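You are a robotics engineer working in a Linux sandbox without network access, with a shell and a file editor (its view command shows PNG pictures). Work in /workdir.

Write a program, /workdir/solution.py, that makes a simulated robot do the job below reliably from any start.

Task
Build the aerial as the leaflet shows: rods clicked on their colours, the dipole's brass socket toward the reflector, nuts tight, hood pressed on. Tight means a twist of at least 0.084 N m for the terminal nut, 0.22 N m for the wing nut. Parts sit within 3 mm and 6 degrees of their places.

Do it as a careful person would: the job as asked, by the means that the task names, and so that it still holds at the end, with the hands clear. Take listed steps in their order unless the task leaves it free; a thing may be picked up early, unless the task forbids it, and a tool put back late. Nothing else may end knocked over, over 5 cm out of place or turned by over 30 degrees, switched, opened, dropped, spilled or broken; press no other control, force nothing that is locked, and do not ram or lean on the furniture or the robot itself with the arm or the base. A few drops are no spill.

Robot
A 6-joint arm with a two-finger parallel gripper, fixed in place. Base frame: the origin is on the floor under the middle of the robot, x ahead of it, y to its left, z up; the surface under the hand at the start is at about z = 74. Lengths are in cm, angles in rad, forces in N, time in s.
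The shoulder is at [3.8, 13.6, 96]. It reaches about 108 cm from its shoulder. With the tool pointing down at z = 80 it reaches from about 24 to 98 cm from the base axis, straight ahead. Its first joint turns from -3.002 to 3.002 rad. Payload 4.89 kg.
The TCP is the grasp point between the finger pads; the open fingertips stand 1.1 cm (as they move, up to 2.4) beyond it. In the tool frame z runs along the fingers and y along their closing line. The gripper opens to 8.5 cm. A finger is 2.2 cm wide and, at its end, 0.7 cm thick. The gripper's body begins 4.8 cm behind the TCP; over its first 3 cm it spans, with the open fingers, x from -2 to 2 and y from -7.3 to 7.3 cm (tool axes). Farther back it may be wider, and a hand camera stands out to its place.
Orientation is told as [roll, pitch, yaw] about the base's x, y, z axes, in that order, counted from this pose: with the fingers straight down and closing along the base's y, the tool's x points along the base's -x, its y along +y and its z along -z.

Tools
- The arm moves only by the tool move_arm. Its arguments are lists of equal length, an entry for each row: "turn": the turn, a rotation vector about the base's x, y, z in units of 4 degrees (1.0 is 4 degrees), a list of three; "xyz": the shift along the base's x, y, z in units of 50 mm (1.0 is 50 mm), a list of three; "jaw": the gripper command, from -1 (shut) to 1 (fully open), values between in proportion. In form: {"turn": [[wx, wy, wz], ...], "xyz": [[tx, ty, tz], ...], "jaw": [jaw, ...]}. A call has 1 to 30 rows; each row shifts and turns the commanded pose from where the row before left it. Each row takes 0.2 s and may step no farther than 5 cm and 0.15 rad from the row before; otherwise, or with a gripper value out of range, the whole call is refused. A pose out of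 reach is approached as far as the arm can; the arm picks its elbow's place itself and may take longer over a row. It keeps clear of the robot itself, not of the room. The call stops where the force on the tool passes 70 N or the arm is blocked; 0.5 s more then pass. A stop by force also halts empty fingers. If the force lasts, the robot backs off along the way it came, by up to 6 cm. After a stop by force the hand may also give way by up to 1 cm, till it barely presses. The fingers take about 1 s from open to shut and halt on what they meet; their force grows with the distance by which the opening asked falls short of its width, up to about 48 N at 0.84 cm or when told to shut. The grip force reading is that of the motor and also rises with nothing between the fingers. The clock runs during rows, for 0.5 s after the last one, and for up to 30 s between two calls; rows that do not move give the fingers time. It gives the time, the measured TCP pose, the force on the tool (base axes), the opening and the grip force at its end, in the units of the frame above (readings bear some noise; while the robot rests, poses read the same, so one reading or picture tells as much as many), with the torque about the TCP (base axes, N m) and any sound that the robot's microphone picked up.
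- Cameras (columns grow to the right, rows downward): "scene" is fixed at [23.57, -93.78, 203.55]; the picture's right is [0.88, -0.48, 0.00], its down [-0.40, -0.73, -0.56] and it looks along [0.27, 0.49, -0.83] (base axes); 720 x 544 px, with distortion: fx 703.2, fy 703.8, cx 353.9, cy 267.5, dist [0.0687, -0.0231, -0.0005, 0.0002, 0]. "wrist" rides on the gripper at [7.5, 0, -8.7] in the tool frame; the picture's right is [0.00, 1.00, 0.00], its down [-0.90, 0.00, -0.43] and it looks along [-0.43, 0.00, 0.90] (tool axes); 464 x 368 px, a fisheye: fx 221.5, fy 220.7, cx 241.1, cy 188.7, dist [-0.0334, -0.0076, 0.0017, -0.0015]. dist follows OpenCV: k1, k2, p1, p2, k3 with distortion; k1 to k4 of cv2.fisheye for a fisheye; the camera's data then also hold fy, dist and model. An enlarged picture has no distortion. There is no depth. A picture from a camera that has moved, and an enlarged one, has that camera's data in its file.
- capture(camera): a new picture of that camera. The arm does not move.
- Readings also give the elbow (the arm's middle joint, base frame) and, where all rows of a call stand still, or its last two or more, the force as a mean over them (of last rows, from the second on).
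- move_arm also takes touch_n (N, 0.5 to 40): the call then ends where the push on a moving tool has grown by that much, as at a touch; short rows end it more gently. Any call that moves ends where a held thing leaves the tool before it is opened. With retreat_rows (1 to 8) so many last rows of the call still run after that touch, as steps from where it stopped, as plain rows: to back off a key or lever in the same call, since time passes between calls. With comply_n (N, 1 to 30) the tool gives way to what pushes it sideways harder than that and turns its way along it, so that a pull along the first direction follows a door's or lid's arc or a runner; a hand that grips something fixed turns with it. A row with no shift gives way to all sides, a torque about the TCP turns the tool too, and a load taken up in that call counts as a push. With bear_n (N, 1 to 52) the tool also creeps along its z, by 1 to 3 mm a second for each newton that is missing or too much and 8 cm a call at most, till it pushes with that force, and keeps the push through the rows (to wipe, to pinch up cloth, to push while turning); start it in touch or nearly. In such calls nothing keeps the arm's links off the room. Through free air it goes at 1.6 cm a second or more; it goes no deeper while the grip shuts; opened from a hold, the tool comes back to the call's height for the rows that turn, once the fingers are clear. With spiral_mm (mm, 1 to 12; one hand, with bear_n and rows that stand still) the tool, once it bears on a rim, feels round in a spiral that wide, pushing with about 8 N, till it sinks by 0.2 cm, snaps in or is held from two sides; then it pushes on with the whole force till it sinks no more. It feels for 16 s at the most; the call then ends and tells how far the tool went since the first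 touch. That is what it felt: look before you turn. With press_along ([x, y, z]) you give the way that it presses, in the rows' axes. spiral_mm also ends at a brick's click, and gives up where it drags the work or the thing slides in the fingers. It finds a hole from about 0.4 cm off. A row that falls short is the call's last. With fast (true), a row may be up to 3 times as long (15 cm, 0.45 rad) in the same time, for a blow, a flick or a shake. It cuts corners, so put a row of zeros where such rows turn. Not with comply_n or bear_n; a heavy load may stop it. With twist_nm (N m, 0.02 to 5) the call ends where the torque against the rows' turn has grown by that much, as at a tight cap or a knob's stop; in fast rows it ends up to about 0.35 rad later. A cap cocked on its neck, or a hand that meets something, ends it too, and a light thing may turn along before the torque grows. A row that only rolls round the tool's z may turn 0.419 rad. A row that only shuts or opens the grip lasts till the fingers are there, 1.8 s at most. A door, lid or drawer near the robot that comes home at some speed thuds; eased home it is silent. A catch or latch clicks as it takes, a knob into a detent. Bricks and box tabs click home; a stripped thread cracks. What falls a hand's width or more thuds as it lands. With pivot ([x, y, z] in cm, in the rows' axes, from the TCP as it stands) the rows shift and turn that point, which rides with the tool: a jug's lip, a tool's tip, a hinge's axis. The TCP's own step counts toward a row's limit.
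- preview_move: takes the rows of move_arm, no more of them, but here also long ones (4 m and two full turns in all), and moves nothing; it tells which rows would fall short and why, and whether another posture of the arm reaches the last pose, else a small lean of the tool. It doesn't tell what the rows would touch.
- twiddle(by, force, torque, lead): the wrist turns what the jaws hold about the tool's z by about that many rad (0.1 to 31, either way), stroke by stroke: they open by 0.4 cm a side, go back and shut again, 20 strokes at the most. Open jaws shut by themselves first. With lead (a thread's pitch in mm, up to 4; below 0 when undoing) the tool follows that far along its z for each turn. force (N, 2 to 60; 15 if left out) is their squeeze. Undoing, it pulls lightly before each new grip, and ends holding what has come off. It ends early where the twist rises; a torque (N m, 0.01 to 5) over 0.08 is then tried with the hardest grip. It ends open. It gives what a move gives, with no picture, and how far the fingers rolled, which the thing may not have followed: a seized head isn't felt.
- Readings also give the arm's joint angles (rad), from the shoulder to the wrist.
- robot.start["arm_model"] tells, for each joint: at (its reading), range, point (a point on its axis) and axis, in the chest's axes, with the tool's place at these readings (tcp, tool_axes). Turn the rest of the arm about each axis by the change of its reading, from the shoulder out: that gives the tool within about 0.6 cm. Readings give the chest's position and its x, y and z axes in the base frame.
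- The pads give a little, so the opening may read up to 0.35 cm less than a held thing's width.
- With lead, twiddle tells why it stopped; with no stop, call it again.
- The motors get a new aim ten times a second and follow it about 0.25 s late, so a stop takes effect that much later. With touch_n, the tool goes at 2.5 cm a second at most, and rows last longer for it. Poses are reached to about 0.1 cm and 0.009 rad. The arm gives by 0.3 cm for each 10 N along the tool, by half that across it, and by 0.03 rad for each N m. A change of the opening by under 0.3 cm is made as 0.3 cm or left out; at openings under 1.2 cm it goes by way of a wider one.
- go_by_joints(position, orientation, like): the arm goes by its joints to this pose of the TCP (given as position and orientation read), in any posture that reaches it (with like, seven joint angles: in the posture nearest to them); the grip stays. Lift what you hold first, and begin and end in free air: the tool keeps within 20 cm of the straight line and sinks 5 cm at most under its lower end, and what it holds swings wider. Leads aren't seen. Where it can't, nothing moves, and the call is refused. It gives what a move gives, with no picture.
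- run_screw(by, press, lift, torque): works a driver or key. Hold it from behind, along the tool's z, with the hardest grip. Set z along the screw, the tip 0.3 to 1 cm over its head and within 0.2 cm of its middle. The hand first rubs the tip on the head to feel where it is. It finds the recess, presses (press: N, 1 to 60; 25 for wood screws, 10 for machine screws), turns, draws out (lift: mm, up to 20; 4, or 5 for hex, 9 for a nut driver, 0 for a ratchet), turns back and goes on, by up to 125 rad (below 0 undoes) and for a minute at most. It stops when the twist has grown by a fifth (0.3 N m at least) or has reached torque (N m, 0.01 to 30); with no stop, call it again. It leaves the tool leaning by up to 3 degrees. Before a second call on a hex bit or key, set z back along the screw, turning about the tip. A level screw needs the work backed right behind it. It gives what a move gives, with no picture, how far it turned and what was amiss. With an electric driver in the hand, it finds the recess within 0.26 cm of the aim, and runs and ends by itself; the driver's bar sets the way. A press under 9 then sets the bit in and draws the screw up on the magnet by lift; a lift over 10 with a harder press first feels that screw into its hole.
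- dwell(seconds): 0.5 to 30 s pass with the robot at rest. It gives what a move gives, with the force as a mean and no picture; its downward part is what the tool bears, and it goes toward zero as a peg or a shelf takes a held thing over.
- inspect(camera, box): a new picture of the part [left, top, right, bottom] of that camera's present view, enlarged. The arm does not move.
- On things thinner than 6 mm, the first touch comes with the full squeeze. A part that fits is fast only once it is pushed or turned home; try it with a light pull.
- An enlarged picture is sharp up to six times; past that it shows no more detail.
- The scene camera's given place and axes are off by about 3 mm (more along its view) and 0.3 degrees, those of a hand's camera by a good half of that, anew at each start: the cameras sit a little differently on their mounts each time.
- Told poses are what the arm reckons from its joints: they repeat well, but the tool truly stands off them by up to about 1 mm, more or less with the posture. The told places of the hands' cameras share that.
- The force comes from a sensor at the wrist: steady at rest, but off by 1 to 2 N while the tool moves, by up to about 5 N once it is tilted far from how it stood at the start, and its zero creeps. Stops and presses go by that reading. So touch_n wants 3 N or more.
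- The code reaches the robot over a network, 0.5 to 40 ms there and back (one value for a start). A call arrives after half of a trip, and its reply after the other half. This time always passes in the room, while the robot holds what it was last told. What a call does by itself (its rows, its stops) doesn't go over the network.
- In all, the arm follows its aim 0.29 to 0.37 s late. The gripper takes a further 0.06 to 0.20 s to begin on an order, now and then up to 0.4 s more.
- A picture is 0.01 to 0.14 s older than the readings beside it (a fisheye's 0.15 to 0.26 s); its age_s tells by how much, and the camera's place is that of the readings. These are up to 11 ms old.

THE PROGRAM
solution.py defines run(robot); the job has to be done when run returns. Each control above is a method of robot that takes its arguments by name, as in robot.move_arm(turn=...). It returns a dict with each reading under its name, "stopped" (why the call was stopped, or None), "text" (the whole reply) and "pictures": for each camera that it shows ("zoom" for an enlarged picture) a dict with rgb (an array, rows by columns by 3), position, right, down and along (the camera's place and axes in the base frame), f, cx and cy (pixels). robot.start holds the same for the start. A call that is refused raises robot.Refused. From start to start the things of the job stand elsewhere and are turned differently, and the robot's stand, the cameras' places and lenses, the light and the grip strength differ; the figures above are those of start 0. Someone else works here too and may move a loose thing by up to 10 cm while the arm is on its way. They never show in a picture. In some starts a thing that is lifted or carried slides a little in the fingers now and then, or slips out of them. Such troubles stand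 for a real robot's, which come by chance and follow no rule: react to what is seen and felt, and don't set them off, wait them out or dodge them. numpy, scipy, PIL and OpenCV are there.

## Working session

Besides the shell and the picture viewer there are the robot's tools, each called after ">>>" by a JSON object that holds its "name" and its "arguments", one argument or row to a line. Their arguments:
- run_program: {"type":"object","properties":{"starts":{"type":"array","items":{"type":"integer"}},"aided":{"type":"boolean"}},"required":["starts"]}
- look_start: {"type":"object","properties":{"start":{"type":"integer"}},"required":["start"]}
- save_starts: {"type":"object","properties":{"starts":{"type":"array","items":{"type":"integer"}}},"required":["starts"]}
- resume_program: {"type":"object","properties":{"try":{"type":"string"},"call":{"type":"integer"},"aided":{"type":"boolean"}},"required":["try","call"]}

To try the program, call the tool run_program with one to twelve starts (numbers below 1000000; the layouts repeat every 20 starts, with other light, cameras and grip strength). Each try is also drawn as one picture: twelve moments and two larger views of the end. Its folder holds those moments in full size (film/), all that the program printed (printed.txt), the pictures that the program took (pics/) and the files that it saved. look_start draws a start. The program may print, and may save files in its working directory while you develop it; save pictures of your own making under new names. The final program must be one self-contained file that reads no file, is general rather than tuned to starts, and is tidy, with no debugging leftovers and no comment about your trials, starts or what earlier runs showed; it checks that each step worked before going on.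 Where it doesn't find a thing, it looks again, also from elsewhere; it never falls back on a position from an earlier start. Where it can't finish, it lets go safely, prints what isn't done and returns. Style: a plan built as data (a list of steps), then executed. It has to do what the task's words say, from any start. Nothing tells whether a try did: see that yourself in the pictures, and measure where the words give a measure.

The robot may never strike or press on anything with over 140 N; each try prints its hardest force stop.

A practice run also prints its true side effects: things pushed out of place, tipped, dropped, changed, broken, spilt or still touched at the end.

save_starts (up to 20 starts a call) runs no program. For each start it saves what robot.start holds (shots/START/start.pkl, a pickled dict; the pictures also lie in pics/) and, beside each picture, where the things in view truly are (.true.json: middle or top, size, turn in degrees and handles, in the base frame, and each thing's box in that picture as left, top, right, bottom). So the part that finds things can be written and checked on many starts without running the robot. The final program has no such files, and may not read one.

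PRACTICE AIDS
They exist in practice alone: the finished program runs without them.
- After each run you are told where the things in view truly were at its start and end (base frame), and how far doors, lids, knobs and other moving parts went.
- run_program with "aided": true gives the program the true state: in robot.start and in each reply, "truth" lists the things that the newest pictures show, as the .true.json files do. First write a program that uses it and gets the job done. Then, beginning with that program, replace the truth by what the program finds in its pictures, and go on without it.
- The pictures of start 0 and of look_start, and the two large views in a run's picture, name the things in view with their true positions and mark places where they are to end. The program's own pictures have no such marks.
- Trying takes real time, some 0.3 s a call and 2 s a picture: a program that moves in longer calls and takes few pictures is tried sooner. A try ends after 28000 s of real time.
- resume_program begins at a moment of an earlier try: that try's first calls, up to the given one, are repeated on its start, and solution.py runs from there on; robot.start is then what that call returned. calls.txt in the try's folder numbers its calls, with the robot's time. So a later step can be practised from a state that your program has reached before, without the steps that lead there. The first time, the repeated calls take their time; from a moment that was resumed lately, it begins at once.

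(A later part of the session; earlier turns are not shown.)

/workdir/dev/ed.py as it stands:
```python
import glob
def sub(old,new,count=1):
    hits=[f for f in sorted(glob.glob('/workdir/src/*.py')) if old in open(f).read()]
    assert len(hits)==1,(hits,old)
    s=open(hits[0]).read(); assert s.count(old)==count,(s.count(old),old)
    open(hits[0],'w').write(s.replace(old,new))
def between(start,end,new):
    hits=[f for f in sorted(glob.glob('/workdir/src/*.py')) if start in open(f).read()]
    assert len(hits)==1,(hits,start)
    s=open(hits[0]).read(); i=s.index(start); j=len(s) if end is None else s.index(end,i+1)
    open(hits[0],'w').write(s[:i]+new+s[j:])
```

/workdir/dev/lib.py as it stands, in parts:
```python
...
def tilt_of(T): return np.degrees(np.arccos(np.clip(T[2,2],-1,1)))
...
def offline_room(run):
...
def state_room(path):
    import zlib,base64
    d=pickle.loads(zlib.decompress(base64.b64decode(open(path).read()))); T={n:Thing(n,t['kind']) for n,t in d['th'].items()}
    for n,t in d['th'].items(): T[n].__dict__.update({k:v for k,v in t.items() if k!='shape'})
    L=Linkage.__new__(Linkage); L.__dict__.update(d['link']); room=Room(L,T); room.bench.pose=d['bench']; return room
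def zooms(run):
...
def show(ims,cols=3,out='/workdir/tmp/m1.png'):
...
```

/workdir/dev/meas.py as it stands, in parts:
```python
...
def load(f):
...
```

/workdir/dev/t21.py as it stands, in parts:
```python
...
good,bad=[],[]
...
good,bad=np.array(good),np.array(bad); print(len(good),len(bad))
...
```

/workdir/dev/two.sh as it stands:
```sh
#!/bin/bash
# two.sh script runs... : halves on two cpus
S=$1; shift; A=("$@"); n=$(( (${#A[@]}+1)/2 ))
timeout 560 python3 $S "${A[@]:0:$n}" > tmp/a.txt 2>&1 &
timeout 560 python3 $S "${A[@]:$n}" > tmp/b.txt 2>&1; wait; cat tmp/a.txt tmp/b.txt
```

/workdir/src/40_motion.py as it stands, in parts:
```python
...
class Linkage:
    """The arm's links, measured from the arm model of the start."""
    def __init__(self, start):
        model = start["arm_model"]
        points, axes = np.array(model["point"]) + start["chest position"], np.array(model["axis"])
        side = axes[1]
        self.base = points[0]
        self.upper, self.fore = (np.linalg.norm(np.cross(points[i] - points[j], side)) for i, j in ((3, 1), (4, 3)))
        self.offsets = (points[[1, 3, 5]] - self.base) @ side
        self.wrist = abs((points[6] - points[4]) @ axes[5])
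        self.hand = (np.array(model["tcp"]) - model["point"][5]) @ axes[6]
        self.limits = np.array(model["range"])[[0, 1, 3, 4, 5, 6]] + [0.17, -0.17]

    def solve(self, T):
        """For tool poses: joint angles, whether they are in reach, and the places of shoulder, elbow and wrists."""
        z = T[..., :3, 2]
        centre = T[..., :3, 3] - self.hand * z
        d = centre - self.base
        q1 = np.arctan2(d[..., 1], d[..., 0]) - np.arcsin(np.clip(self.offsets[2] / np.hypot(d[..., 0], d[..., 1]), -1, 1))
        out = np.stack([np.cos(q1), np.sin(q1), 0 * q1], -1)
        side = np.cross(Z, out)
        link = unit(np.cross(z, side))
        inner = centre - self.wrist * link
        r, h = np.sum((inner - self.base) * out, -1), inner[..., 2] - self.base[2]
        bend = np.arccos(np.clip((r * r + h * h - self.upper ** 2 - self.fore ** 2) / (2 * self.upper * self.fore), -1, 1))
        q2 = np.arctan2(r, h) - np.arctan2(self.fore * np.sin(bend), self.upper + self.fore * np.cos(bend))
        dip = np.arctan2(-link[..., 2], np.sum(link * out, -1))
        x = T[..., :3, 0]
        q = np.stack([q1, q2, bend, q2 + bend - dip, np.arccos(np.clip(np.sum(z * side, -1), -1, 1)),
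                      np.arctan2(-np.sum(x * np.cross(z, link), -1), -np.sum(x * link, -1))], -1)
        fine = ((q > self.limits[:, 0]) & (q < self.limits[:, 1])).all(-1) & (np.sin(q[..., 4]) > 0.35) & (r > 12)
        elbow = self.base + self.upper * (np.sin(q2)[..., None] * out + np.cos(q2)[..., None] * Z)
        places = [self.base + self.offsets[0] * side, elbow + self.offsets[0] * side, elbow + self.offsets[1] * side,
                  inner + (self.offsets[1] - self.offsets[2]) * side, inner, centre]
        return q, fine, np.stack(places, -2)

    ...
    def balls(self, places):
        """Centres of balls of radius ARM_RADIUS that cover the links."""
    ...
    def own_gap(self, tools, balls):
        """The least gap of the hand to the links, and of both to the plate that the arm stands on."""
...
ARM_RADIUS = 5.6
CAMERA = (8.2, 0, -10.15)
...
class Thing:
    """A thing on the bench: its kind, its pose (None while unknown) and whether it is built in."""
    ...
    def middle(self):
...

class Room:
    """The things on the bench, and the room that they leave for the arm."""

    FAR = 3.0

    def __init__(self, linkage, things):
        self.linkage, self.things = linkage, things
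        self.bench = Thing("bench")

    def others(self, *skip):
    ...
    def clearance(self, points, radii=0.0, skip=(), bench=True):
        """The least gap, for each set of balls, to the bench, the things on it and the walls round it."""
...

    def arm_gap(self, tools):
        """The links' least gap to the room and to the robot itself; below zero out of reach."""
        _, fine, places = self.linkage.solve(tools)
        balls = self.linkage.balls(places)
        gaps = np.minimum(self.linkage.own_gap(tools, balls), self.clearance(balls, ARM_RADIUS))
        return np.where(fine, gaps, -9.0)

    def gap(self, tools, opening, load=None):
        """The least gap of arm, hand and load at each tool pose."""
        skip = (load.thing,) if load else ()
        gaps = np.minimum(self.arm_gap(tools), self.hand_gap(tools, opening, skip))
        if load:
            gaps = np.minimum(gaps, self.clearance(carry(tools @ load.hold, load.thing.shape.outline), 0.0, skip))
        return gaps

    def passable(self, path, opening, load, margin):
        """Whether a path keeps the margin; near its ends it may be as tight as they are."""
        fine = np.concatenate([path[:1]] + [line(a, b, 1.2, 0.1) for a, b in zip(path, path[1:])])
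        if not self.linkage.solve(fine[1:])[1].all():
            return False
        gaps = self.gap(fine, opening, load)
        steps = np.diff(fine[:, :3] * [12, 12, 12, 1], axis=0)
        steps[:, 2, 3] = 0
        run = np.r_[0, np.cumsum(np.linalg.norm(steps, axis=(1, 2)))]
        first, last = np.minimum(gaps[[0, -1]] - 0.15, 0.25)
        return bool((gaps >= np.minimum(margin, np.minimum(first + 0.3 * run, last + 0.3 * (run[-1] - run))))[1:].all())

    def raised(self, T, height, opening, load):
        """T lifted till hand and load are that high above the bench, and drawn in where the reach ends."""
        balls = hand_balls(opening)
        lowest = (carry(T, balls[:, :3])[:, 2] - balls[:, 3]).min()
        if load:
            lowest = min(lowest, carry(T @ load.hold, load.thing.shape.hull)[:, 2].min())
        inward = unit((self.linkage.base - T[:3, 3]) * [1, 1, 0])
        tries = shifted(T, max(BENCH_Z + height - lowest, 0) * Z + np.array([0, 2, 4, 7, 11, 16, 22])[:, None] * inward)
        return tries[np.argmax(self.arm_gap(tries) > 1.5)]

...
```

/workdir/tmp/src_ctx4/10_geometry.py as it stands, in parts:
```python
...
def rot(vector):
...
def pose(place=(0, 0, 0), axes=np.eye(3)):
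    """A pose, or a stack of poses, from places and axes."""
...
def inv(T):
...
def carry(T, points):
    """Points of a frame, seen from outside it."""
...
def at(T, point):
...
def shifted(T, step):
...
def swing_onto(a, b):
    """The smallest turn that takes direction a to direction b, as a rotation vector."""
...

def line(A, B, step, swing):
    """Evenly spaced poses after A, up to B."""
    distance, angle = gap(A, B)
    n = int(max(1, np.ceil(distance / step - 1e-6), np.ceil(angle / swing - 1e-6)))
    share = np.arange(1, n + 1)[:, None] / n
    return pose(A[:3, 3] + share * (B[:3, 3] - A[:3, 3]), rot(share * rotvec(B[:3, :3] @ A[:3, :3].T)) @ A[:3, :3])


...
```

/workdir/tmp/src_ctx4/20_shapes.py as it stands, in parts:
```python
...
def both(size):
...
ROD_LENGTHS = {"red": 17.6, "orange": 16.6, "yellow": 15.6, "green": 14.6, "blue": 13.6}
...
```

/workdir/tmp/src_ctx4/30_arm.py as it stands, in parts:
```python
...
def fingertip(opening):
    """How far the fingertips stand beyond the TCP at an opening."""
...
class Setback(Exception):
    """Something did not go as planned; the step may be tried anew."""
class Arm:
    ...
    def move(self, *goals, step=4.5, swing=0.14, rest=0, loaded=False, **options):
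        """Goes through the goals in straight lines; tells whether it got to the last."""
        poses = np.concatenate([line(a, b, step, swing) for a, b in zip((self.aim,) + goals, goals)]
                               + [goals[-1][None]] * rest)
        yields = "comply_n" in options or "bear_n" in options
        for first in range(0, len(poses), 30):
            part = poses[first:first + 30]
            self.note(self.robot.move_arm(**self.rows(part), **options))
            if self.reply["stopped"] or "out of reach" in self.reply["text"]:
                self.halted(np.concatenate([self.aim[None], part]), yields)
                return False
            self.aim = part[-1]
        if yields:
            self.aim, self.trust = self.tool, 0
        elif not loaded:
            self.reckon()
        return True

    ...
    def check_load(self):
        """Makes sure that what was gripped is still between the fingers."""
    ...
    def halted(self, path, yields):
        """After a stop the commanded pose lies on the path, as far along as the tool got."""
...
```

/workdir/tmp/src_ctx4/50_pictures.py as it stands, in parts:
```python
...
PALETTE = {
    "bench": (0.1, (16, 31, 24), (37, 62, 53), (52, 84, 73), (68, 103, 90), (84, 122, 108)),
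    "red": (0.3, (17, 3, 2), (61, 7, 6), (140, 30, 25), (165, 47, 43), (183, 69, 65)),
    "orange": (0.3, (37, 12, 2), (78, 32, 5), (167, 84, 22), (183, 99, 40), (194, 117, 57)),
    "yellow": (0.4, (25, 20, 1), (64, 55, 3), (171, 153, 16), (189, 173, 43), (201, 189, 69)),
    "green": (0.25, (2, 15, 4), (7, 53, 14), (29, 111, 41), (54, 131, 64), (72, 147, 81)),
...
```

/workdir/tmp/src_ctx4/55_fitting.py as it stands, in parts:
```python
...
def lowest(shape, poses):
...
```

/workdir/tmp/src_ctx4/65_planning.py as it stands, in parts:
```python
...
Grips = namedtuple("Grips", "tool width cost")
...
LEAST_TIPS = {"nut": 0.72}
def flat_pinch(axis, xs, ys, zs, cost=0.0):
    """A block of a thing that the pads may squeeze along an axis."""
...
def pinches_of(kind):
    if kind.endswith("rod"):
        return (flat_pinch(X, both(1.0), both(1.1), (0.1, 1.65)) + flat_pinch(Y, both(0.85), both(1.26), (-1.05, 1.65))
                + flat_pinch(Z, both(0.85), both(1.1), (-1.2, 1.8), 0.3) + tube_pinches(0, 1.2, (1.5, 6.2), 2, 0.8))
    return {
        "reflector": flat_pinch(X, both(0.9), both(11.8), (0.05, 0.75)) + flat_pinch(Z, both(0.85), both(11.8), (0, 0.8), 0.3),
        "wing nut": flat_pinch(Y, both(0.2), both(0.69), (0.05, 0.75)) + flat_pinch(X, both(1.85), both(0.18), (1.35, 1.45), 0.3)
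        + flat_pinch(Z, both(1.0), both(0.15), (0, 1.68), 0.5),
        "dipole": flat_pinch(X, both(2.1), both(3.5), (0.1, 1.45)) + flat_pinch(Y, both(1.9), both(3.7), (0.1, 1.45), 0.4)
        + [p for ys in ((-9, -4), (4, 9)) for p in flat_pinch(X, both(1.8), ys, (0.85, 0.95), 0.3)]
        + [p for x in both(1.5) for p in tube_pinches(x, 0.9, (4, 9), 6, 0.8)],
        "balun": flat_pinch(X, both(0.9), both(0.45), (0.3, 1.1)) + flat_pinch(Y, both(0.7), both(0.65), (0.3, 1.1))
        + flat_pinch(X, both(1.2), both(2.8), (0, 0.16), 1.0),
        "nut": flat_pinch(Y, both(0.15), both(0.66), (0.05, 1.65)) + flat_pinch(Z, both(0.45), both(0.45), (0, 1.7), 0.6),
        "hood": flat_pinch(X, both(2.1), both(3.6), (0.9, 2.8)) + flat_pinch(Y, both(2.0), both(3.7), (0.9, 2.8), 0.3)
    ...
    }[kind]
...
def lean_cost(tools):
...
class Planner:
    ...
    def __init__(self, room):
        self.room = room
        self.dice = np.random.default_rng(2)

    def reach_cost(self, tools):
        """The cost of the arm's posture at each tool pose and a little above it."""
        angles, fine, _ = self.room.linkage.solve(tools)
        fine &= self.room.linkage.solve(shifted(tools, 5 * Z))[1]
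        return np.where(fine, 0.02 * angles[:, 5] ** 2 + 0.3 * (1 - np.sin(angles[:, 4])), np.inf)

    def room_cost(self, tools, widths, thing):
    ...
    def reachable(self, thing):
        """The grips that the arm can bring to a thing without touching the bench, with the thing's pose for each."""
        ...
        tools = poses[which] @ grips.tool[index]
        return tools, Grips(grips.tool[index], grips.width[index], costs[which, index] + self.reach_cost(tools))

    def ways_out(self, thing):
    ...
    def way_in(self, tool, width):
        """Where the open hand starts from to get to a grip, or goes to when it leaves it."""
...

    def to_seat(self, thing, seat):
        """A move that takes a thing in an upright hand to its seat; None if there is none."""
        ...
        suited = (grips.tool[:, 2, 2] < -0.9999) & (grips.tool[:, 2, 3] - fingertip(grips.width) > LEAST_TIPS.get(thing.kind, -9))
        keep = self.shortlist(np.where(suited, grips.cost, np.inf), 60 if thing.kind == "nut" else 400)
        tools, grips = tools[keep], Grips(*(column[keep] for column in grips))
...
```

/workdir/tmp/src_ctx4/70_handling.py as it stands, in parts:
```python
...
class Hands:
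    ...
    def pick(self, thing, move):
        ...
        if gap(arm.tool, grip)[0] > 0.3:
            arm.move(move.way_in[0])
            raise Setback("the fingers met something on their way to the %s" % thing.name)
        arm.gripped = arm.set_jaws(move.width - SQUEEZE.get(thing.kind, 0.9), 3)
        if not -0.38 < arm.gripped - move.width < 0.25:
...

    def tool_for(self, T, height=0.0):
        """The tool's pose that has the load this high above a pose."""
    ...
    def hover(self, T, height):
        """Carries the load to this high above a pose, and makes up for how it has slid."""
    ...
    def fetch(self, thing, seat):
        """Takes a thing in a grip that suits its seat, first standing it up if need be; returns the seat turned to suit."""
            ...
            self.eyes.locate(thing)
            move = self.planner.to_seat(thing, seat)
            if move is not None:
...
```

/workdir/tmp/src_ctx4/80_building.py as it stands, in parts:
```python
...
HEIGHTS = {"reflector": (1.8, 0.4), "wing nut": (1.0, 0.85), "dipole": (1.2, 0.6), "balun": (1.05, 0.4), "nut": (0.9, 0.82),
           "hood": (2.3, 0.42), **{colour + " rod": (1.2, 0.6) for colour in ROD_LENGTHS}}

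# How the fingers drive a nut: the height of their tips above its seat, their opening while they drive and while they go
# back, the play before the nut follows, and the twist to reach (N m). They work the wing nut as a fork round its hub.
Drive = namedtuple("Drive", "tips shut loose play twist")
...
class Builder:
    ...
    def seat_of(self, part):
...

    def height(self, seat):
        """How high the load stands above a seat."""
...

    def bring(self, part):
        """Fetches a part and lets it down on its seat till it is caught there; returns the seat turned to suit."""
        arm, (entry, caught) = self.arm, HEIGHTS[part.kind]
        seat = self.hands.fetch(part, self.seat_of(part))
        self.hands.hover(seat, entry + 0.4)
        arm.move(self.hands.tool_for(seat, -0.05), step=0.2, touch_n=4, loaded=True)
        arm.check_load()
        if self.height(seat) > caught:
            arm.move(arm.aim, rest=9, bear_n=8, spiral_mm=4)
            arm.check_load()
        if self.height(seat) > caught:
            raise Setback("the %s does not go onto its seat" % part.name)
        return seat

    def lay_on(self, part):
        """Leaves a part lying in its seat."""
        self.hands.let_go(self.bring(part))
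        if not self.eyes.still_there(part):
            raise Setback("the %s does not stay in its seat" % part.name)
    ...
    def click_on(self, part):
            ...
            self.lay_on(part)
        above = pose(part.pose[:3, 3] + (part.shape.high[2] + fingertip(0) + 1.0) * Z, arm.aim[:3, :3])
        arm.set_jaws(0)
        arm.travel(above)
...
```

```bash
cd /workdir; cat >> dev/t21.py <<'E'
q,f,pl=L.solve(bad); g=L.own_gap(bad,L.balls(pl))
for i in np.flatnonzero(f&(g>1)): print('U',bad[i,:3,3],bad[i,:3,2].round(2),at(bad[i],CAMERA),pl[i,3:].ravel(),q[i])
E
timeout 100 python3 dev/t21.py | grep ^U
```

```text
U [ 25.2 -38.7  89.2] [ 0.7 -0.  -0.7] [ 22.4 -43.2 101.1] [ -1.6 -25.6 108.8  10.4 -29.6 108.8   7.5 -38.6 105.7] [-1.9  0.   2.4  2.1  0.8  1.7]
U [ 22.  -35.   94.1] [ 0.6  0.  -0.8] [  9.6 -36.3  98.1] [ -0.4 -22.8 116.6  11.7 -26.6 116.6   8.8 -35.9 114.3] [-1.9 -0.2  2.4  1.9  1.  -2.1]
U [10.3 36.1 95.3] [-0.  0. -1.] [  2.5  36.3 105.7] [ 17.   20.  119.3   6.   26.5 119.3  11.1  35.1 119.5] [ 1.  -0.3  2.3  2.   1.5  1.1]
U [ 27.6 -28.6  82.8] [ 0.8  0.1 -0.6] [ 21.9 -37.9  90. ] [ -0.1 -19.6 103.2  11.8 -23.8 103.2   9.  -31.8  98. ] [-1.9  0.1  2.6  2.1  0.8  2.3]
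```

```bash
cd /workdir; grep -h "reach" runs/03*/log.txt | cut -c1-420 | awk '!s[substr($0,100,60)]++' | head -8; python3 -c "
import pickle;s=pickle.load(open('shots/0/start.pkl','rb'));print(s['arm_model']['range'])"; grep -n "SETBACK" runs/035_start41/log.txt | head -20 | cut -c1-200; cat dev/t14.py; cat src/50_pictures.py | sed -n 1,175p
```

```text
 254     move_arm {} 1 p [38.53 -27.47 78.06] F [0.9 0.2 0.2] M [-0.05 0.08 -0.03] op 3.71  out of reach, approached as far as the arm can: row 1 (row 1: the arm would meet the robot's body; short by 0.9 cm and 0.0 rad)
 455     move_arm {'touch_n': 5} 9 p [37.72 -36.45 77.43] F [-0.2 0.4 0.2] M [-0.10 -0.01 0.07] op 2.27  out of reach, approached as far as the arm can: row 7 (row 7: the arm would meet the robot's body; short by 0.5 cm and 0.0 rad)
 469     move_arm {'touch_n': 5} 9 p [37.16 -36.03 78.44] F [0.7 0.1 0.4] M [-0.04 0.11 0.01] op 2.34  out of reach, approached as far as the arm can: row 4 (row 4: the arm would meet the robot's body; short by 0.4 cm and 0.0 rad)
 483     move_arm {'touch_n': 5} 8 p [37.25 -36.03 78.43] F [0.5 -0.1 0.0] M [-0.08 0.04 0.03] op 2.31  out of reach, approached as far as the arm can: row 4 (row 4: the arm would meet the robot's body; short by 0.5 cm and 0.0 rad)
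 497     move_arm {'touch_n': 5} 9 p [37.56 -36.26 77.87] F [0.2 0.9 0.2] M [-0.13 0.05 0.00] op 2.27  out of reach, approached as far as the arm can: row 6 (row 6: the arm would meet the robot's body; short by 0.4 cm and 0.0 rad)
 511     move_arm {'touch_n': 5} 9 p [37.33 -35.96 78.53] F [0.8 0.5 0.6] M [-0.06 0.14 -0.01] op 2.34  out of reach, approached as far as the arm can: row 4 (row 4: the arm would meet the robot's body; short by 0.4 cm and 0.0 rad)
 525     move_arm {'touch_n': 5} 9 p [37.22 -36.12 78.45] F [0.1 0.2 0.0] M [-0.07 0.02 0.05] op 2.31  out of reach, approached as far as the arm can: row 4 (row 4: the arm would meet the robot's body; short by 0.4 cm and 0.0 rad)
 553     move_arm {'touch_n': 5} 9 p [37.18 -36.10 78.47] F [0.6 0.7 0.6] M [-0.09 0.13 -0.01] op 2.27  out of reach, approached as far as the arm can: row 4 (row 4: the arm would meet the robot's body; short by 0.3 cm and 0.0 rad)
[[-2.96706, 2.96706], [-1.65806, 1.95477], [0.0, 0.0], [0.03491, 2.86234], [-1.15192, 4.76475], [-2.96706, 2.96706], [-3.05433, 3.05433]]
27: 162 SETBACK the reflector slipped out of the fingers op [None, 1.92, 0.81, 0.96]
34: 288 SETBACK the reflector is not to be found op [8.51, None, 8.51, None]
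71: 543 SETBACK the reflector won't stand up op [0.81, 0.81, 1.89, 1.89]
102: 673 SETBACK the reflector won't stand up op [0.81, 0.81, 1.89, 1.89]
133: 803 SETBACK the reflector won't stand up op [0.81, 0.81, 1.89, 1.89]
164: 932 SETBACK the reflector won't stand up op [0.81, 0.81, 1.92, 1.92]
193:1052 SETBACK the reflector has moved op [None, 1.81, 1.81, None]
196:1068 SETBACK the fingers did not close on the reflector as they should op [1.85, 0.0, 1.81, 1.81]
# dry run of the planner over a whole build
exec(open('/workdir/dev/lib.py').read())
for run in sys.argv[1:]:
    room=state_room(run) if run.endswith(".txt") else offline_room(run); P=Planner(room); TH=room.things; jig=TH['jig']; t0=time.time(); out=[]
    def desc(m,th): return 'c%.1f w%.1f l%d/%d o%d'%(P.cost,m.width,lean(m.way_in[1]),lean(m.target@inv(m.hold)),gap(m.way_in[1],m.way_out[-1])[0])
    def aside(th,depth=0):
        m=P.to_bench(th,2.4)
        if m is None:
            b=P.in_the_way(th); s='BLOCKED by %s '%(b and b.name)
            return s+(aside(b,1)+' then '+aside(th,1) if b and not depth else '')
        s='[%d>%d %s]'%(tilt_of(th.pose),tilt_of(m.target),desc(m,th)); th.pose=m.target; return s
    for n in list(SEATS)[1:]:
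        if room.off_site(carry(TH[n].pose,TH[n].shape.outline)).min()<1: out.append('clear '+n+aside(TH[n]))
    for n in SEATS:
        th=TH[n]; s=n[:6]
        for k in range(4):
            m=P.to_seat(th,jig.pose@pose(SEATS[n]))
            if m: s+=(' '+desc(m,th))*int(P.cost>1.3); break
            s+=aside(th)
        else: s+=' FAILED'
        th.pose=jig.pose@pose(SEATS[n]); th.built=True; out.append(s)
    print(run[-2:],int(time.time()-t0),'; '.join(out),flush=True)
# ---------------------------------------------------------------- pictures

# Each material: how much its colour scatters, then its colours from deep shade to full light.
PALETTE = {
    "bench": (0.1, (16, 31, 24), (37, 62, 53), (52, 84, 73), (68, 103, 90), (84, 122, 108)),
    "red": (0.3, (17, 3, 2), (61, 7, 6), (140, 30, 25), (165, 47, 43), (183, 69, 65)),
    "orange": (0.3, (37, 12, 2), (78, 32, 5), (167, 84, 22), (183, 99, 40), (194, 117, 57)),
    "yellow": (0.4, (25, 20, 1), (64, 55, 3), (171, 153, 16), (189, 173, 43), (201, 189, 69)),
    "green": (0.25, (2, 15, 4), (7, 53, 14), (29, 111, 41), (54, 131, 64), (72, 147, 81)),
    "blue": (0.25, (1, 5, 13), (5, 19, 53), (27, 61, 128), (48, 82, 151), (67, 98, 162)),
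    "navy": (0.16, (2, 6, 12), (8, 18, 31), (24, 42, 62), (38, 58, 82), (53, 72, 94)),
    "black": (0.1, (2, 3, 3), (5, 7, 6), (19, 21, 21), (50, 54, 52), (95, 105, 97)),
    "brass": (0.3, (13, 13, 0), (31, 32, 3), (89, 67, 7), (198, 169, 46), (230, 213, 69)),
    "wood": (0.1, (22, 18, 7), (62, 51, 28), (123, 104, 65), (153, 133, 88), (171, 153, 105)),
    "grey": (0.1, (17, 23, 21), (33, 40, 37), (103, 112, 111), (131, 142, 141), (150, 160, 158)),
    "metal": (0.1, (19, 34, 33), (69, 80, 74), (128, 139, 130), (211, 224, 214), (238, 251, 246)),
    "paper": (0.1, (18, 26, 29), (61, 65, 57), (148, 155, 140), (173, 181, 165), (189, 194, 179)),
    "circuit": (0.16, (8, 38, 17), (19, 71, 35), (29, 93, 49), (55, 115, 72), (67, 135, 86)),
    "core": (0.5, (2, 3, 1), (5, 6, 3), (37, 22, 15), (126, 63, 31), (193, 117, 58)),
}
MATERIALS = list(PALETTE)
SHADE_RANKS = (0.0, 0.12, 0.5, 0.88, 1.0)
BENCH_GREEN = np.array([55, 88, 76])
LEVELS = 56


def colour_bins(rgb):
    """The cell of each colour in a cube that is finer toward black."""
    cells = np.minimum(np.sqrt(np.maximum(rgb, 0) / 290) * LEVELS, LEVELS - 1).astype(np.int32)
    return (cells[..., 0] * LEVELS + cells[..., 1]) * LEVELS + cells[..., 2]


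def colour_density(scatter, *shades, n=100000):
    """How likely a material is to show each cell of the colour cube."""
    dice = np.random.default_rng(0)
    light = dice.random(n)
    roots = np.array([np.interp(light, SHADE_RANKS, channel) for channel in np.sqrt(shades).T]).T
    blur = scatter * np.exp(0.4 * dice.normal(size=(n, 1))) * (dice.normal(size=(n, 3)) + 1.5 * dice.normal(size=(n, 1)))
    counts = np.bincount(colour_bins(np.maximum(roots + blur, 0) ** 2), minlength=LEVELS ** 3)
    return gaussian_filter(counts.reshape((LEVELS,) * 3) / n, 0.5).ravel()


@functools.cache
def densities():
    return np.array([colour_density(*PALETTE[name]) for name in MATERIALS], np.float32)


@functools.cache
def stray_density():
    """How likely a colour is for something that has not been accounted for."""
    return 0.25 * densities().mean(0) + 0.05 / LEVELS ** 3


@functools.cache
def hand_shape(opening):
    """The part of the hand that the wrist camera sees, in the tool's frame."""
    tip, y = fingertip(opening), opening / 2
    spans = [(1.2, y - 0.06, y + 0.85, tip - 3.9, tip + 0.1), (0.9, y + 0.6, y + 1.45, tip - 3.9, tip - 0.5),
             (1.6, y - 0.2, y + 3.3, tip - 6, tip - 3.7), (2.1, 0, 7.5, -10, -4.0)]
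    return Shape([box("black", both(x), (s * y0, s * y1), (z0, z1)) for x, y0, y1, z0, z1 in spans for s in both(1)], spacing=9)


def camera_of(picture):
    return pose(picture["position"], np.c_[picture["right"], picture["down"], picture["along"]])


class View:
    """An enlarged picture of the wrist camera. Colours are weighed at half its size, edges are sought in full."""

    def __init__(self, picture, tool, opening):
        self.picture, self.tool, self.opening = picture, tool, opening
        self.rgb, self.f, self.centre = picture["rgb"], picture["f"], np.array([picture["cx"], picture["cy"]])
        self.told = inv(tool) @ camera_of(picture)
        self.small = cv2.resize(self.rgb, None, fx=0.5, fy=0.5, interpolation=cv2.INTER_AREA)
        self.adjust(pose(), np.ones(3))

    def adjust(self, correction, gains):
        """Applies the correction of the camera's mount and the white balance."""
        self.camera = self.tool @ correction @ self.told
        glare = self.small.min(-1, keepdims=True) > 230
        self.eye, self.bins = self.camera[:3, 3], colour_bins(np.where(glare, PALETTE["metal"][-1], self.small * gains))
        self.smooth = cv2.GaussianBlur(np.sqrt(self.rgb * gains / 255 + 0.02).astype(np.float32), (0, 0), 0.9)
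        self.layers = {}

    def project(self, points):
        """Pixels and depths of points."""
        local = carry(inv(self.camera), points)
        return local[..., :2] / np.maximum(local[..., 2:], 1.0) * self.f + self.centre, local[..., 2]

    def cells(self, pixels):
        """Flat places of pixels in the half-size picture, and whether they are in it."""
        rows, columns = self.bins.shape
        u, v = np.floor((pixels[..., 0] + 0.5) / 2).astype(int), np.floor((pixels[..., 1] + 0.5) / 2).astype(int)
        inside = (u >= 0) & (u < columns) & (v >= 0) & (v < rows)
        return np.where(inside, v * columns + u, 0), inside

    def grid(self):
        v, u = 2.0 * np.indices(self.bins.shape) + 0.5
        return np.stack([(u - self.centre[0]) / self.f, (v - self.centre[1]) / self.f, np.ones_like(u)], -1)

    def floor(self, height=0.0):
        """Where each half-size pixel meets a level at this height above the bench."""
        rays = self.grid @ self.camera[:3, :3].T
        return self.eye + rays * (BENCH_Z + height - self.eye[2]) / np.minimum(rays[..., 2:], -0.05)

    def layer(self, shape, T):
        """Windows of the half-size picture with the depth at which each solid of a shape is seen, and its material."""
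        key = id(shape), T.tobytes()
        if key not in self.layers:
            local, windows = inv(T) @ self.camera, []
            for i, corners in enumerate(shape.corners):
                pixels, depth = self.project(carry(T, corners))
                low, high = np.clip([pixels.min(0) / 2, pixels.max(0) / 2 + 2], 0, self.bins.shape[::-1]).astype(int)
                if (high > low).all() and depth.max() > 1:
                    window = np.s_[low[1]:high[1], low[0]:high[0]]
                    rays = self.grid[window]
                    enter, leave = shape.spans(local[:3, 3], rays.reshape(-1, 3) @ local[:3, :3].T, slice(i, i + 1))
                    seen = np.where((leave > enter) & (enter > 0), enter, np.inf).reshape(rays.shape[:2])
                    windows.append((window, seen, MATERIALS.index(shape.solids[i].colour)))
            self.layers[key] = windows
        return self.layers[key]

    def expect(self, things):
        """Depth and material that the hand and the known things lead one to expect at each half-size pixel."""
        depth, material = np.full(self.bins.shape, np.inf, np.float32), np.zeros(self.bins.shape, int)
        for shape, T in [(hand_shape(round(self.opening, 1)), self.tool)] + [(t.shape, t.pose) for t in things]:
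            for window, seen, index in self.layer(shape, T):
                material[window][seen < depth[window]] = index
                depth[window] = np.minimum(depth[window], seen)
        return depth, material


class Evidence:
    """How much each pixel of a view speaks for each material of a shape (-1 to 1), given the known things."""

    def __init__(self, view, shape, known):
        self.view, self.shape = view, shape
        depth, material = view.expect(known)
        self.depth = cv2.erode(depth, np.ones((3, 3))).ravel()
        kernel = np.ones((5, 5))
        near = [cv2.erode(material.astype(np.uint8), kernel), cv2.dilate(material.astype(np.uint8), kernel), material]
        expected = np.max([densities()[m, view.bins] for m in near], 0) + stray_density()[view.bins]
        self.colours = sorted({s.colour for s in shape.solids}, key=[s.colour for s in shape.solids].index)
        likely = np.array([densities()[MATERIALS.index(c), view.bins] for c in self.colours])
        self.maps = ((likely - expected) / (likely + expected) * np.isfinite(depth)).reshape(len(self.colours), -1)
        self.colour_of = np.array([self.colours.index(s.colour) for s in shape.solids])[shape.skin_solid]
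        self.shiny = np.array([s.colour == "metal" for s in shape.solids])[shape.skin_solid]

    def weigh(self, poses, some=slice(None)):
        """For each pose, the area that speaks for it less that against it, and the whole area seen."""
        shape, view = self.shape, self.view
        result = np.zeros((2, len(poses)))
        pixels, depth = view.project(at(poses, shape.middle))
        reach = 1.4 * shape.radius * view.f / np.maximum(depth, 1)[:, None]
        near = ((pixels > -reach) & (pixels < len(view.rgb) + reach)).all(-1)
        if near.any():
            poses = poses[near]
            areas = shape.shown[:, some][np.argmax((at(inv(poses), view.eye) - shape.middle) @ DIRECTIONS.T, -1)]
            local = carry((inv(view.camera) @ poses).astype(np.float32), shape.skin[some, :3].astype(np.float32))
            cells, inside = view.cells(local[..., :2] / np.maximum(local[..., 2:], 1) * view.f + view.centre.astype(np.float32))
            areas = areas * (inside & (local[..., 2] < self.depth[cells] + 0.3))
            if self.shiny.any():
                upward = poses[:, 2, :3] @ shape.skin[some, 3:6].T
                areas = areas * np.where(self.shiny[some], np.clip(2.5 * upward - 0.2, 0, 1), 1)
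            result[:, near] = (areas * self.maps[self.colour_of[some], cells]).sum(-1), areas.sum(-1)
        return result

    def spots(self, height):
        """Places on the bench where the shape's main material shows, each with the area that it stands for."""
        strong = cv2.blur(self.maps[0].reshape(self.view.bins.shape), (3, 3)) > 0.3
        places = self.view.floor(height)[strong]
        return places, np.square(places - self.view.eye).sum(-1) * (2 / self.view.f) ** 2
```

```bash
cd /workdir; cat > tmp/e.py <<'E'
exec(open('/workdir/dev/ed.py').read())
# slack instead of fine
sub('''joint angles, whether they are in reach, and the places of shoulder, elbow and wrists."""''','''joint angles, how far they keep from their limits, and the places of shoulder, elbow and wrists."""''')
sub('''        fine = ((q > self.limits[:, 0]) & (q < self.limits[:, 1])).all(-1) & (np.sin(q[..., 4]) > 0.35) & (r > 12)
''','''        slack = np.minimum(np.minimum(q - self.limits[:, 0], self.limits[:, 1] - q).min(-1), np.sin(q[..., 4]) - 0.18)
''')
sub("return q, fine, np.stack(places, -2)","return q, np.minimum(slack, (r - 8) / 24), np.stack(places, -2)")
sub('''np.array(model["range"])[[0, 1, 3, 4, 5, 6]] + [0.17, -0.17]''','''np.array(model["range"])[[0, 1, 3, 4, 5, 6]]''')
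between('    def arm_gap(self','    def gap(self','''    def arm_gap(self, tools):
        """The links' least gap to the room and to the robot itself; it shrinks, too, toward what is out of reach."""
        _, slack, places = self.linkage.solve(tools)
        balls = self.linkage.balls(places)
        gaps = [14 * slack - 0.3, self.linkage.own_gap(tools, balls), self.clearance(balls, ARM_RADIUS)]
        return np.minimum.reduce(gaps + [0.3 * stride(tools, T) for T in self.shunned])

''')
sub('''        self.bench = Thing("bench")
''','''        self.bench, self.shunned = Thing("bench"), []
''')
sub('''class Room:
    """The things on the bench, and the room that they leave for the arm."""''','''class Room:
    """The things on the bench, the room that they leave for the arm, and the tool poses at which it has been stuck."""''')
sub('''        if not self.linkage.solve(fine[1:])[1].all():
            return False
''','''        slack = self.linkage.solve(fine)[1]
        if slack.min() < min(slack[0] - 0.01, 0.08):
            return False
''')
sub('''        steps = np.diff(fine[:, :3] * [12, 12, 12, 1], axis=0)
        steps[:, 2, 3] = 0
        run = np.r_[0, np.cumsum(np.linalg.norm(steps, axis=(1, 2)))]
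''','''        level = shifted(fine, -fine[:, 2:3, 3] * Z)
        run = np.r_[0, np.cumsum(stride(level[1:], level[:-1]))]
''')
sub('''def line(A, B, step, swing):''','''def stride(A, B):
    """About how far the hand moves between poses, its turn included."""
    return np.linalg.norm((A - B)[..., :3, :] * [12, 12, 12, 1], axis=(-2, -1))


def line(A, B, step, swing):''')
sub('''and drawn in where the reach ends."""''','''and drawn in or out where the reach ends."""''')
sub("np.array([0, 2, 4, 7, 11, 16, 22])[:, None] * inward","np.array([0, 2, -2, 4, -4, 7, -7, 11, 16, 22])[:, None] * inward")
sub("return tries[np.argmax(self.arm_gap(tries) > 1.5)]","return tries[np.argmax(np.minimum(self.arm_gap(tries), 2.1))]")
sub('''        angles, fine, _ = self.room.linkage.solve(tools)
        fine &= self.room.linkage.solve(shifted(tools, 5 * Z))[1]
        return np.where(fine, 0.02 * angles[:, 5] ** 2 + 0.3 * (1 - np.sin(angles[:, 4])), np.inf)
''','''        angles, slack, _ = self.room.linkage.solve(tools)
        slack = np.minimum(slack, self.room.linkage.solve(shifted(tools, 5 * Z))[1])
        costs = 0.02 * angles[:, 5] ** 2 + 0.3 * (1 - np.sin(angles[:, 4])) + 4 * np.maximum(0.3 - slack, 0)
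        return np.where(slack > 0.17, costs, np.inf)
''')
sub('''            if self.reply["stopped"] or "out of reach" in self.reply["text"]:
                self.halted(np.concatenate([self.aim[None], part]), yields)
                return False
''','''            if "out of reach" in self.reply["text"]:
                self.aim, self.trust = self.tool, 0
                self.room.shunned.append(self.tool)
                raise Setback("the arm does not reach there")
            if self.reply["stopped"]:
                self.halted(np.concatenate([self.aim[None], part]), yields)
                return False
''')
# failed grips
sub('''        self.room = room
        self.dice = np.random.default_rng(2)
''','''        self.room, self.misses = room, []
        self.dice = np.random.default_rng(2)
''')
sub('''        return tools, Grips(grips.tool[index], grips.width[index], costs[which, index] + self.reach_cost(tools))
''','''        costs = costs[which, index] + self.reach_cost(tools) + sum(0.8 * (stride(tools, T) < 5) for T in self.misses)
        return tools, Grips(grips.tool[index], grips.width[index], costs)
''')
sub('''            arm.move(move.way_in[0])
            raise Setback("the fingers met something on their way to the %s" % thing.name)
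''','''            raise self.missed(move, "the fingers met something on their way to the %s" % thing.name)
''')
sub('''            arm.move(move.way_in[0])
            raise Setback("the fingers did not close on the %s as they should" % thing.name)
''','''            raise self.missed(move, "the fingers did not close on the %s as they should" % thing.name)
''')
sub('''    def tool_for(self''','''    def missed(self, move, trouble):
        """Draws back from a grip that has failed, and has the planner prefer others."""
        self.planner.misses.append(move.way_in[1])
        self.arm.move(move.way_in[0])
        return Setback(trouble)

    def tool_for(self''')
# leaning hands at the seat
sub('''+ flat_pinch(Z, both(0.85), both(11.8), (0, 0.8), 0.3),''','''+ flat_pinch(Z, both(0.85), both(11.8), (0, 0.8), 0.3)
        + flat_pinch(Y, both(0.8), both(1.26), (-1.1, -0.1), 0.3),''')
between('    def to_seat(self','        keep = self.shortlist','''    def to_seat(self, thing, seat, may_lean):
        """A move that takes a thing to its seat, in an upright hand if it may not lean; None if there is none."""
        tools, grips = self.reachable(thing)
        upright, turned_on = grips.tool[:, 2, 2] < -0.9999, thing.kind.endswith("nut")
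        costs = np.where(upright, 0, 1.5 + lean_cost(grips.tool) if may_lean and not turned_on else np.inf)
        grips = grips._replace(cost=grips.cost + costs + np.hypot(*grips.tool[:, :2, 3].T) * (4 if turned_on else 0.15))
        suited = grips.tool[:, 2, 3] - fingertip(grips.width) > LEAST_TIPS.get(thing.kind, -9)
''')
sub("move = self.planner.to_seat(thing, seat)","move = self.planner.to_seat(thing, seat, attempt > 0)")
sub('''        above = pose(part.pose[:3, 3] + (part.shape.high[2] + fingertip(0) + 1.0) * Z, arm.aim[:3, :3])
''','''        upright = rot(swing_onto(arm.aim[:3, 2], -Z)) @ arm.aim[:3, :3]
        above = pose(part.pose[:3, 3] + (part.shape.high[2] + fingertip(0) + 1.0) * Z, upright)
''')
between('    def bring(self','    def lay_on','''    def bring(self, part):
        """Fetches a part and lets it down on its seat till it is caught there; returns the seat turned to suit."""
        arm, (entry, caught) = self.arm, HEIGHTS[part.kind]
        seat = self.hands.fetch(part, self.seat_of(part))
        self.hands.hover(seat, entry + 0.4)
        ways, aim = np.array([part.kind not in STRADDLING, 1, 0]), seat
        for _ in range(4):
            arm.move(self.hands.tool_for(aim, -0.05), step=0.2, touch_n=5, loaded=True)
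            arm.check_load()
            if self.offset(seat)[2] < caught:
                return seat
            arm.move(arm.aim, rest=9, bear_n=8, spiral_mm=4, press_along=[0, 0, -1])
            arm.check_load()
            aim = seat @ pose(self.offset(seat) * ways)
            arm.move(self.hands.tool_for(aim, self.offset(seat)[2] + 0.25), loaded=True)
        raise Setback("the %s does not go onto its seat" % part.name)

''')
between('    def height(self','    def bring(self','''    def offset(self, seat):
        """Where the load stands, seen from a seat."""
        return (inv(seat) @ self.arm.tool @ self.arm.load.hold)[:3, 3]

''')
sub('''
# How the fingers drive a nut''','''
# The parts that nothing guides along the boom while they are let down.
STRADDLING = ["dipole", *(colour + " rod" for colour in ROD_LENGTHS)]

# How the fingers drive a nut''')
E
python3 tmp/e.py; sed -i 's/m=P.to_seat(th,jig.pose@pose(SEATS\[n\]))/m=P.to_seat(th,jig.pose@pose(SEATS[n]),k>0)/' dev/t14.py
python3 - <<'E'
s=open('/workdir/dev/lib.py').read()
s=s.replace("L=Linkage.__new__(Linkage); L.__dict__.update(d['link']); room=Room(L,T)","L=Linkage(pickle.load(open('/workdir/shots/0/start.pkl','rb'))); room=Room(L,T)")
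open('/workdir/dev/lib.py','w').write(s)
E
dev/two.sh dev/t14.py runs/023_start4{1,2,3,4,6,7,8,9} runs/023_start50
```

```text
41 17 clear red rod[87>0 c1.4 w2.5 l42/45 o3]; clear yellow rod[89>89 c0.4 w2.5 l0/0 o3]; clear blue rod[88>89 c0.4 w2.5 l1/0 o3]; reflec c2.7 w1.8 l1/0 o3; wing n[90>28 c1.1 w3.7 l10/51 o3]; dipole; balun; first [91>0 c1.9 w1.3 l51/40 o3]; second[89>0 c1.9 w1.3 l49/40 o3]; hood; red ro; orange[88>0 c1.5 w2.5 l43/45 o3]; yellow[89>0 c1.9 w2.5 l40/49 o3]; green [90>0 c1.5 w2.5 l45/45 o3]; blue r[89>0 c1.5 w2.5 l45/45 o3]
42 11 clear dipole[0>0 c0.3 w4.2 l0/0 o3]; clear second nut[89>0 c1.7 w1.3 l39/50 o3]; clear red rod[87>0 c1.4 w2.5 l42/45 o3]; clear yellow rod[87>0 c2.1 w2.5 l47/40 o3]; clear green rod[88>0 c1.5 w2.5 l43/45 o3]; reflec; wing n[90>28 c1.1 w3.7 l20/41 o3]; dipole; balun; first [90>0 c1.8 w1.3 l45/45 o3]; second; hood; red ro; orange[88>0 c1.5 w2.5 l43/45 o3]; yellow; green ; blue r[87>0 c1.5 w2.5 l42/45 o3]
43 34 clear dipole[0>0 c0.4 w4.2 l0/0 o3]; clear red rod[88>0 c1.4 w2.5 l43/45 o3]; clear orange rod[86>0 c1.6 w2.5 l41/45 o3]; clear yellow rodBLOCKED by None ; clear blue rodBLOCKED by red rod [0>0 c0.3 w2.0 l0/0 o3] then BLOCKED by None ; reflec; wing n[89>28 c0.9 w3.7 l9/51 o3]; dipole; balun; first [90>89 c0.4 w1.3 l0/0 o3][89>0 c1.7 w1.3 l49/40 o3]; second[89>0 c1.8 w1.3 l44/45 o3]; hood; red ro; orange; yellowBLOCKED by None BLOCKED by None BLOCKED by None BLOCKED by None  FAILED; green [87>89 c0.4 w2.5 l2/0 o3] c2.9 w2.5 l45/45 o3; blue r[87>89 c0.8 w3.0 l15/14 o3] c2.8 w2.5 l44/45 o3
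44 13 clear balun[0>0 c0.3 w1.3 l0/0 o3]; clear first nut[89>0 c2.1 w1.3 l24/65 o3]; clear hood[4>0 c0.3 w4.2 l8/4 o3]; clear red rod[87>89 c0.4 w2.5 l2/0 o3]; clear green rod[87>0 c1.4 w2.5 l42/45 o3]; reflec; wing n[90>28 c1.2 w3.7 l10/51 o3]; dipole; balun; first ; second[90>0 c1.8 w1.3 l40/50 o3]; hood; red ro[89>0 c1.4 w2.5 l45/45 o3]; orange[87>0 c2.0 w2.5 l32/54 o3]; yellow[88>89 c0.4 w2.5 l3/4 o3] c3.7 w2.5 l45/45 o3; green ; blue r[87>89 c0.5 w2.5 l12/14 o3] c2.9 w2.5 l45/45 o3
46 24 clear dipole[0>0 c0.3 w4.2 l0/0 o3]; clear red rod[88>0 c1.4 w2.5 l43/45 o3]; clear yellow rod[89>0 c1.9 w2.5 l44/45 o4]; clear green rod[87>0 c1.5 w2.5 l42/45 o3]; reflec c1.3 w1.8 l9/0 o3; wing n[90>28 c1.1 w3.7 l10/51 o3]; dipole; balun; first [90>89 c0.7 w1.3 l0/0 o3][89>0 c1.7 w1.3 l49/40 o3]; second[89>0 c1.8 w1.3 l44/45 o3]; hood; red ro; orange[86>0 c1.4 w2.5 l41/45 o3]; yellow; green ; blue rBLOCKED by None BLOCKED by None BLOCKED by None BLOCKED by None  FAILED
47 15 clear red rod[89>0 c1.4 w2.5 l44/45 o2]; clear yellow rod[87>0 c1.4 w2.5 l42/45 o3]; clear blue rod[88>0 c1.4 w2.5 l43/45 o3]; reflec c1.6 w1.8 l1/0 o10; wing n[89>28 c1.2 w3.7 l19/41 o3]; dipole; balun; first [87>0 c1.7 w1.3 l47/40 o3]; second[89>0 c1.7 w1.3 l49/40 o3]; hood; red ro; orange[87>0 c2.0 w2.5 l32/54 o3]; yellow; green [86>0 c1.5 w2.5 l41/45 o3]; blue r
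48 12 clear dipole[0>0 c0.3 w4.2 l0/0 o3]; clear red rod[88>89 c0.3 w2.5 l1/0 o3]; clear green rod[84>0 c1.5 w2.5 l39/45 o2]; reflec; wing n[91>108 c3.3 w3.7 l33/16 o3][108>28 c1.6 w3.7 l38/41 o3]; dipole; balun; first [89>0 c1.6 w1.3 l49/40 o3]; second[89>0 c1.8 w1.3 l44/45 o3]; hood; red ro[89>0 c1.4 w2.5 l45/45 o3]; orange[88>0 c1.7 w2.5 l43/45 o3]; yellow[87>0 c1.4 w2.5 l42/45 o3]; green ; blue r[88>0 c1.5 w2.5 l43/45 o3]
49 32 clear red rod[88>89 c0.7 w3.0 l5/4 o3]; clear green rod[88>89 c0.8 w3.0 l1/0 o4]; reflecBLOCKED by None BLOCKED by None BLOCKED by None BLOCKED by None  FAILED; wing n[90>28 c0.9 w3.7 l10/51 o3]; dipole c1.4 w4.2 l46/0 o3; balun; first [90>0 c1.8 w1.3 l40/50 o3]; second[91>89 c0.5 w1.3 l1/0 o3][89>0 c1.7 w1.3 l49/40 o3]; hood; red ro[89>0 c1.8 w2.5 l40/49 o3]; orange[88>0 c1.4 w2.5 l43/45 o3]; yellow[89>0 c2.1 w2.5 l39/50 o3]; green [89>89 c0.3 w2.5 l0/0 o3] c2.9 w2.5 l45/44 o3; blue r[87>0 c1.4 w2.5 l42/45 o3]
50 13 clear balun[0>0 c0.3 w1.3 l0/0 o3]; clear second nut[89>89 c0.4 w1.3 l0/0 o3]; clear hood[0>0 c0.2 w4.2 l0/0 o3]; clear red rod[88>89 c0.3 w2.5 l1/0 o3]; clear yellow rod[89>0 c1.7 w2.5 l39/50 o3]; reflec c1.3 w1.8 l2/0 o3; wing n[89>28 c0.9 w3.7 l9/51 o3]; dipole c1.3 w4.2 l18/0 o3; balun; first [89>0 c1.6 w1.3 l49/40 o3]; second[89>0 c1.8 w1.3 l49/40 o3]; hood; red ro[89>0 c1.4 w2.5 l44/45 o3]; orange[90>0 c1.4 w2.5 l45/45 o3]; yellow; green [87>0 c1.5 w2.5 l42/45 o3]; blue r[87>89 c0.4 w2.5 l7/4 o3] c2.8 w2.5 l45/45 o3
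```

```bash
cd /workdir; sed -i 's/self.planner.to_seat(thing, seat, attempt > 0)/self.planner.to_seat(thing, seat, attempt > 1)/' src/70_handling.py; sed -i 's/,k>0)/,k>1)/' dev/t14.py; ls shots/3 shots/3/pics; cat > dev/top.py <<'E'
# top.py run name [half]: plan view of the room round a thing
exec(open('/workdir/dev/lib.py').read())
def topview(room,c,half=20,px=560,extra=()):
    im=np.full((px,px,3),(70,90,60),np.uint8); s=px/2/half
    P=lambda p:np.c_[px/2-(p[:,1]-c[1])*s,px/2-(p[:,0]-c[0])*s].astype(np.int32)
    S=[(carry(t.pose,k),so.colour) for t in room.others() for k,so in zip(t.shape.corners,t.shape.solids)]
    for k,col in sorted(S,key=lambda a:a[0][:,2].mean()):
        h=cv2.convexHull(P(k)); cv2.fillConvexPoly(im,h,PALETTE[col][4][::-1]); cv2.polylines(im,[h],True,(0,0,0))
    for pts in extra:
        for p in P(pts): cv2.circle(im,tuple(int(v) for v in p),1,(255,0,255),-1)
    return im
if __name__=='__main__':
    ims=[]
    for a in sys.argv[1:]:
        run,name=a.split(':'); room=state_room(run) if run.endswith('.txt') else offline_room(run); t=room.things[name]
        print(a,t.middle().round(1),tilt_of(t.pose),lowest(t.shape,t.pose),'r',np.linalg.norm((t.middle()-room.linkage.base)[:2])); ims.append(topview(room,t.middle(),18,480))
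    show(ims,min(3,len(ims)))
E
timeout 100 python3 dev/top.py "runs/023_start43:yellow rod" "runs/023_start46:blue rod" "runs/023_start49:reflector"
```

```text
shots/3:
pics
start.pkl

shots/3/pics:
000_scene.json
000_scene.png
000_scene.true.json
000_wrist.json
000_wrist.png
000_wrist.true.json
runs/023_start43:yellow rod [79.6 24.8 75.7] 86.26746071494331 0.5768750529777122 r 77.60607941551483
runs/023_start46:blue rod [58.1 28.1 76.8] 0.5240817875583451 1.2461722699044344 r 59.16861595893631
runs/023_start49:reflector [ 72.  -20.3  75. ] 0.22065833247234387 0.013996751000959762 r 69.05925823424947
```

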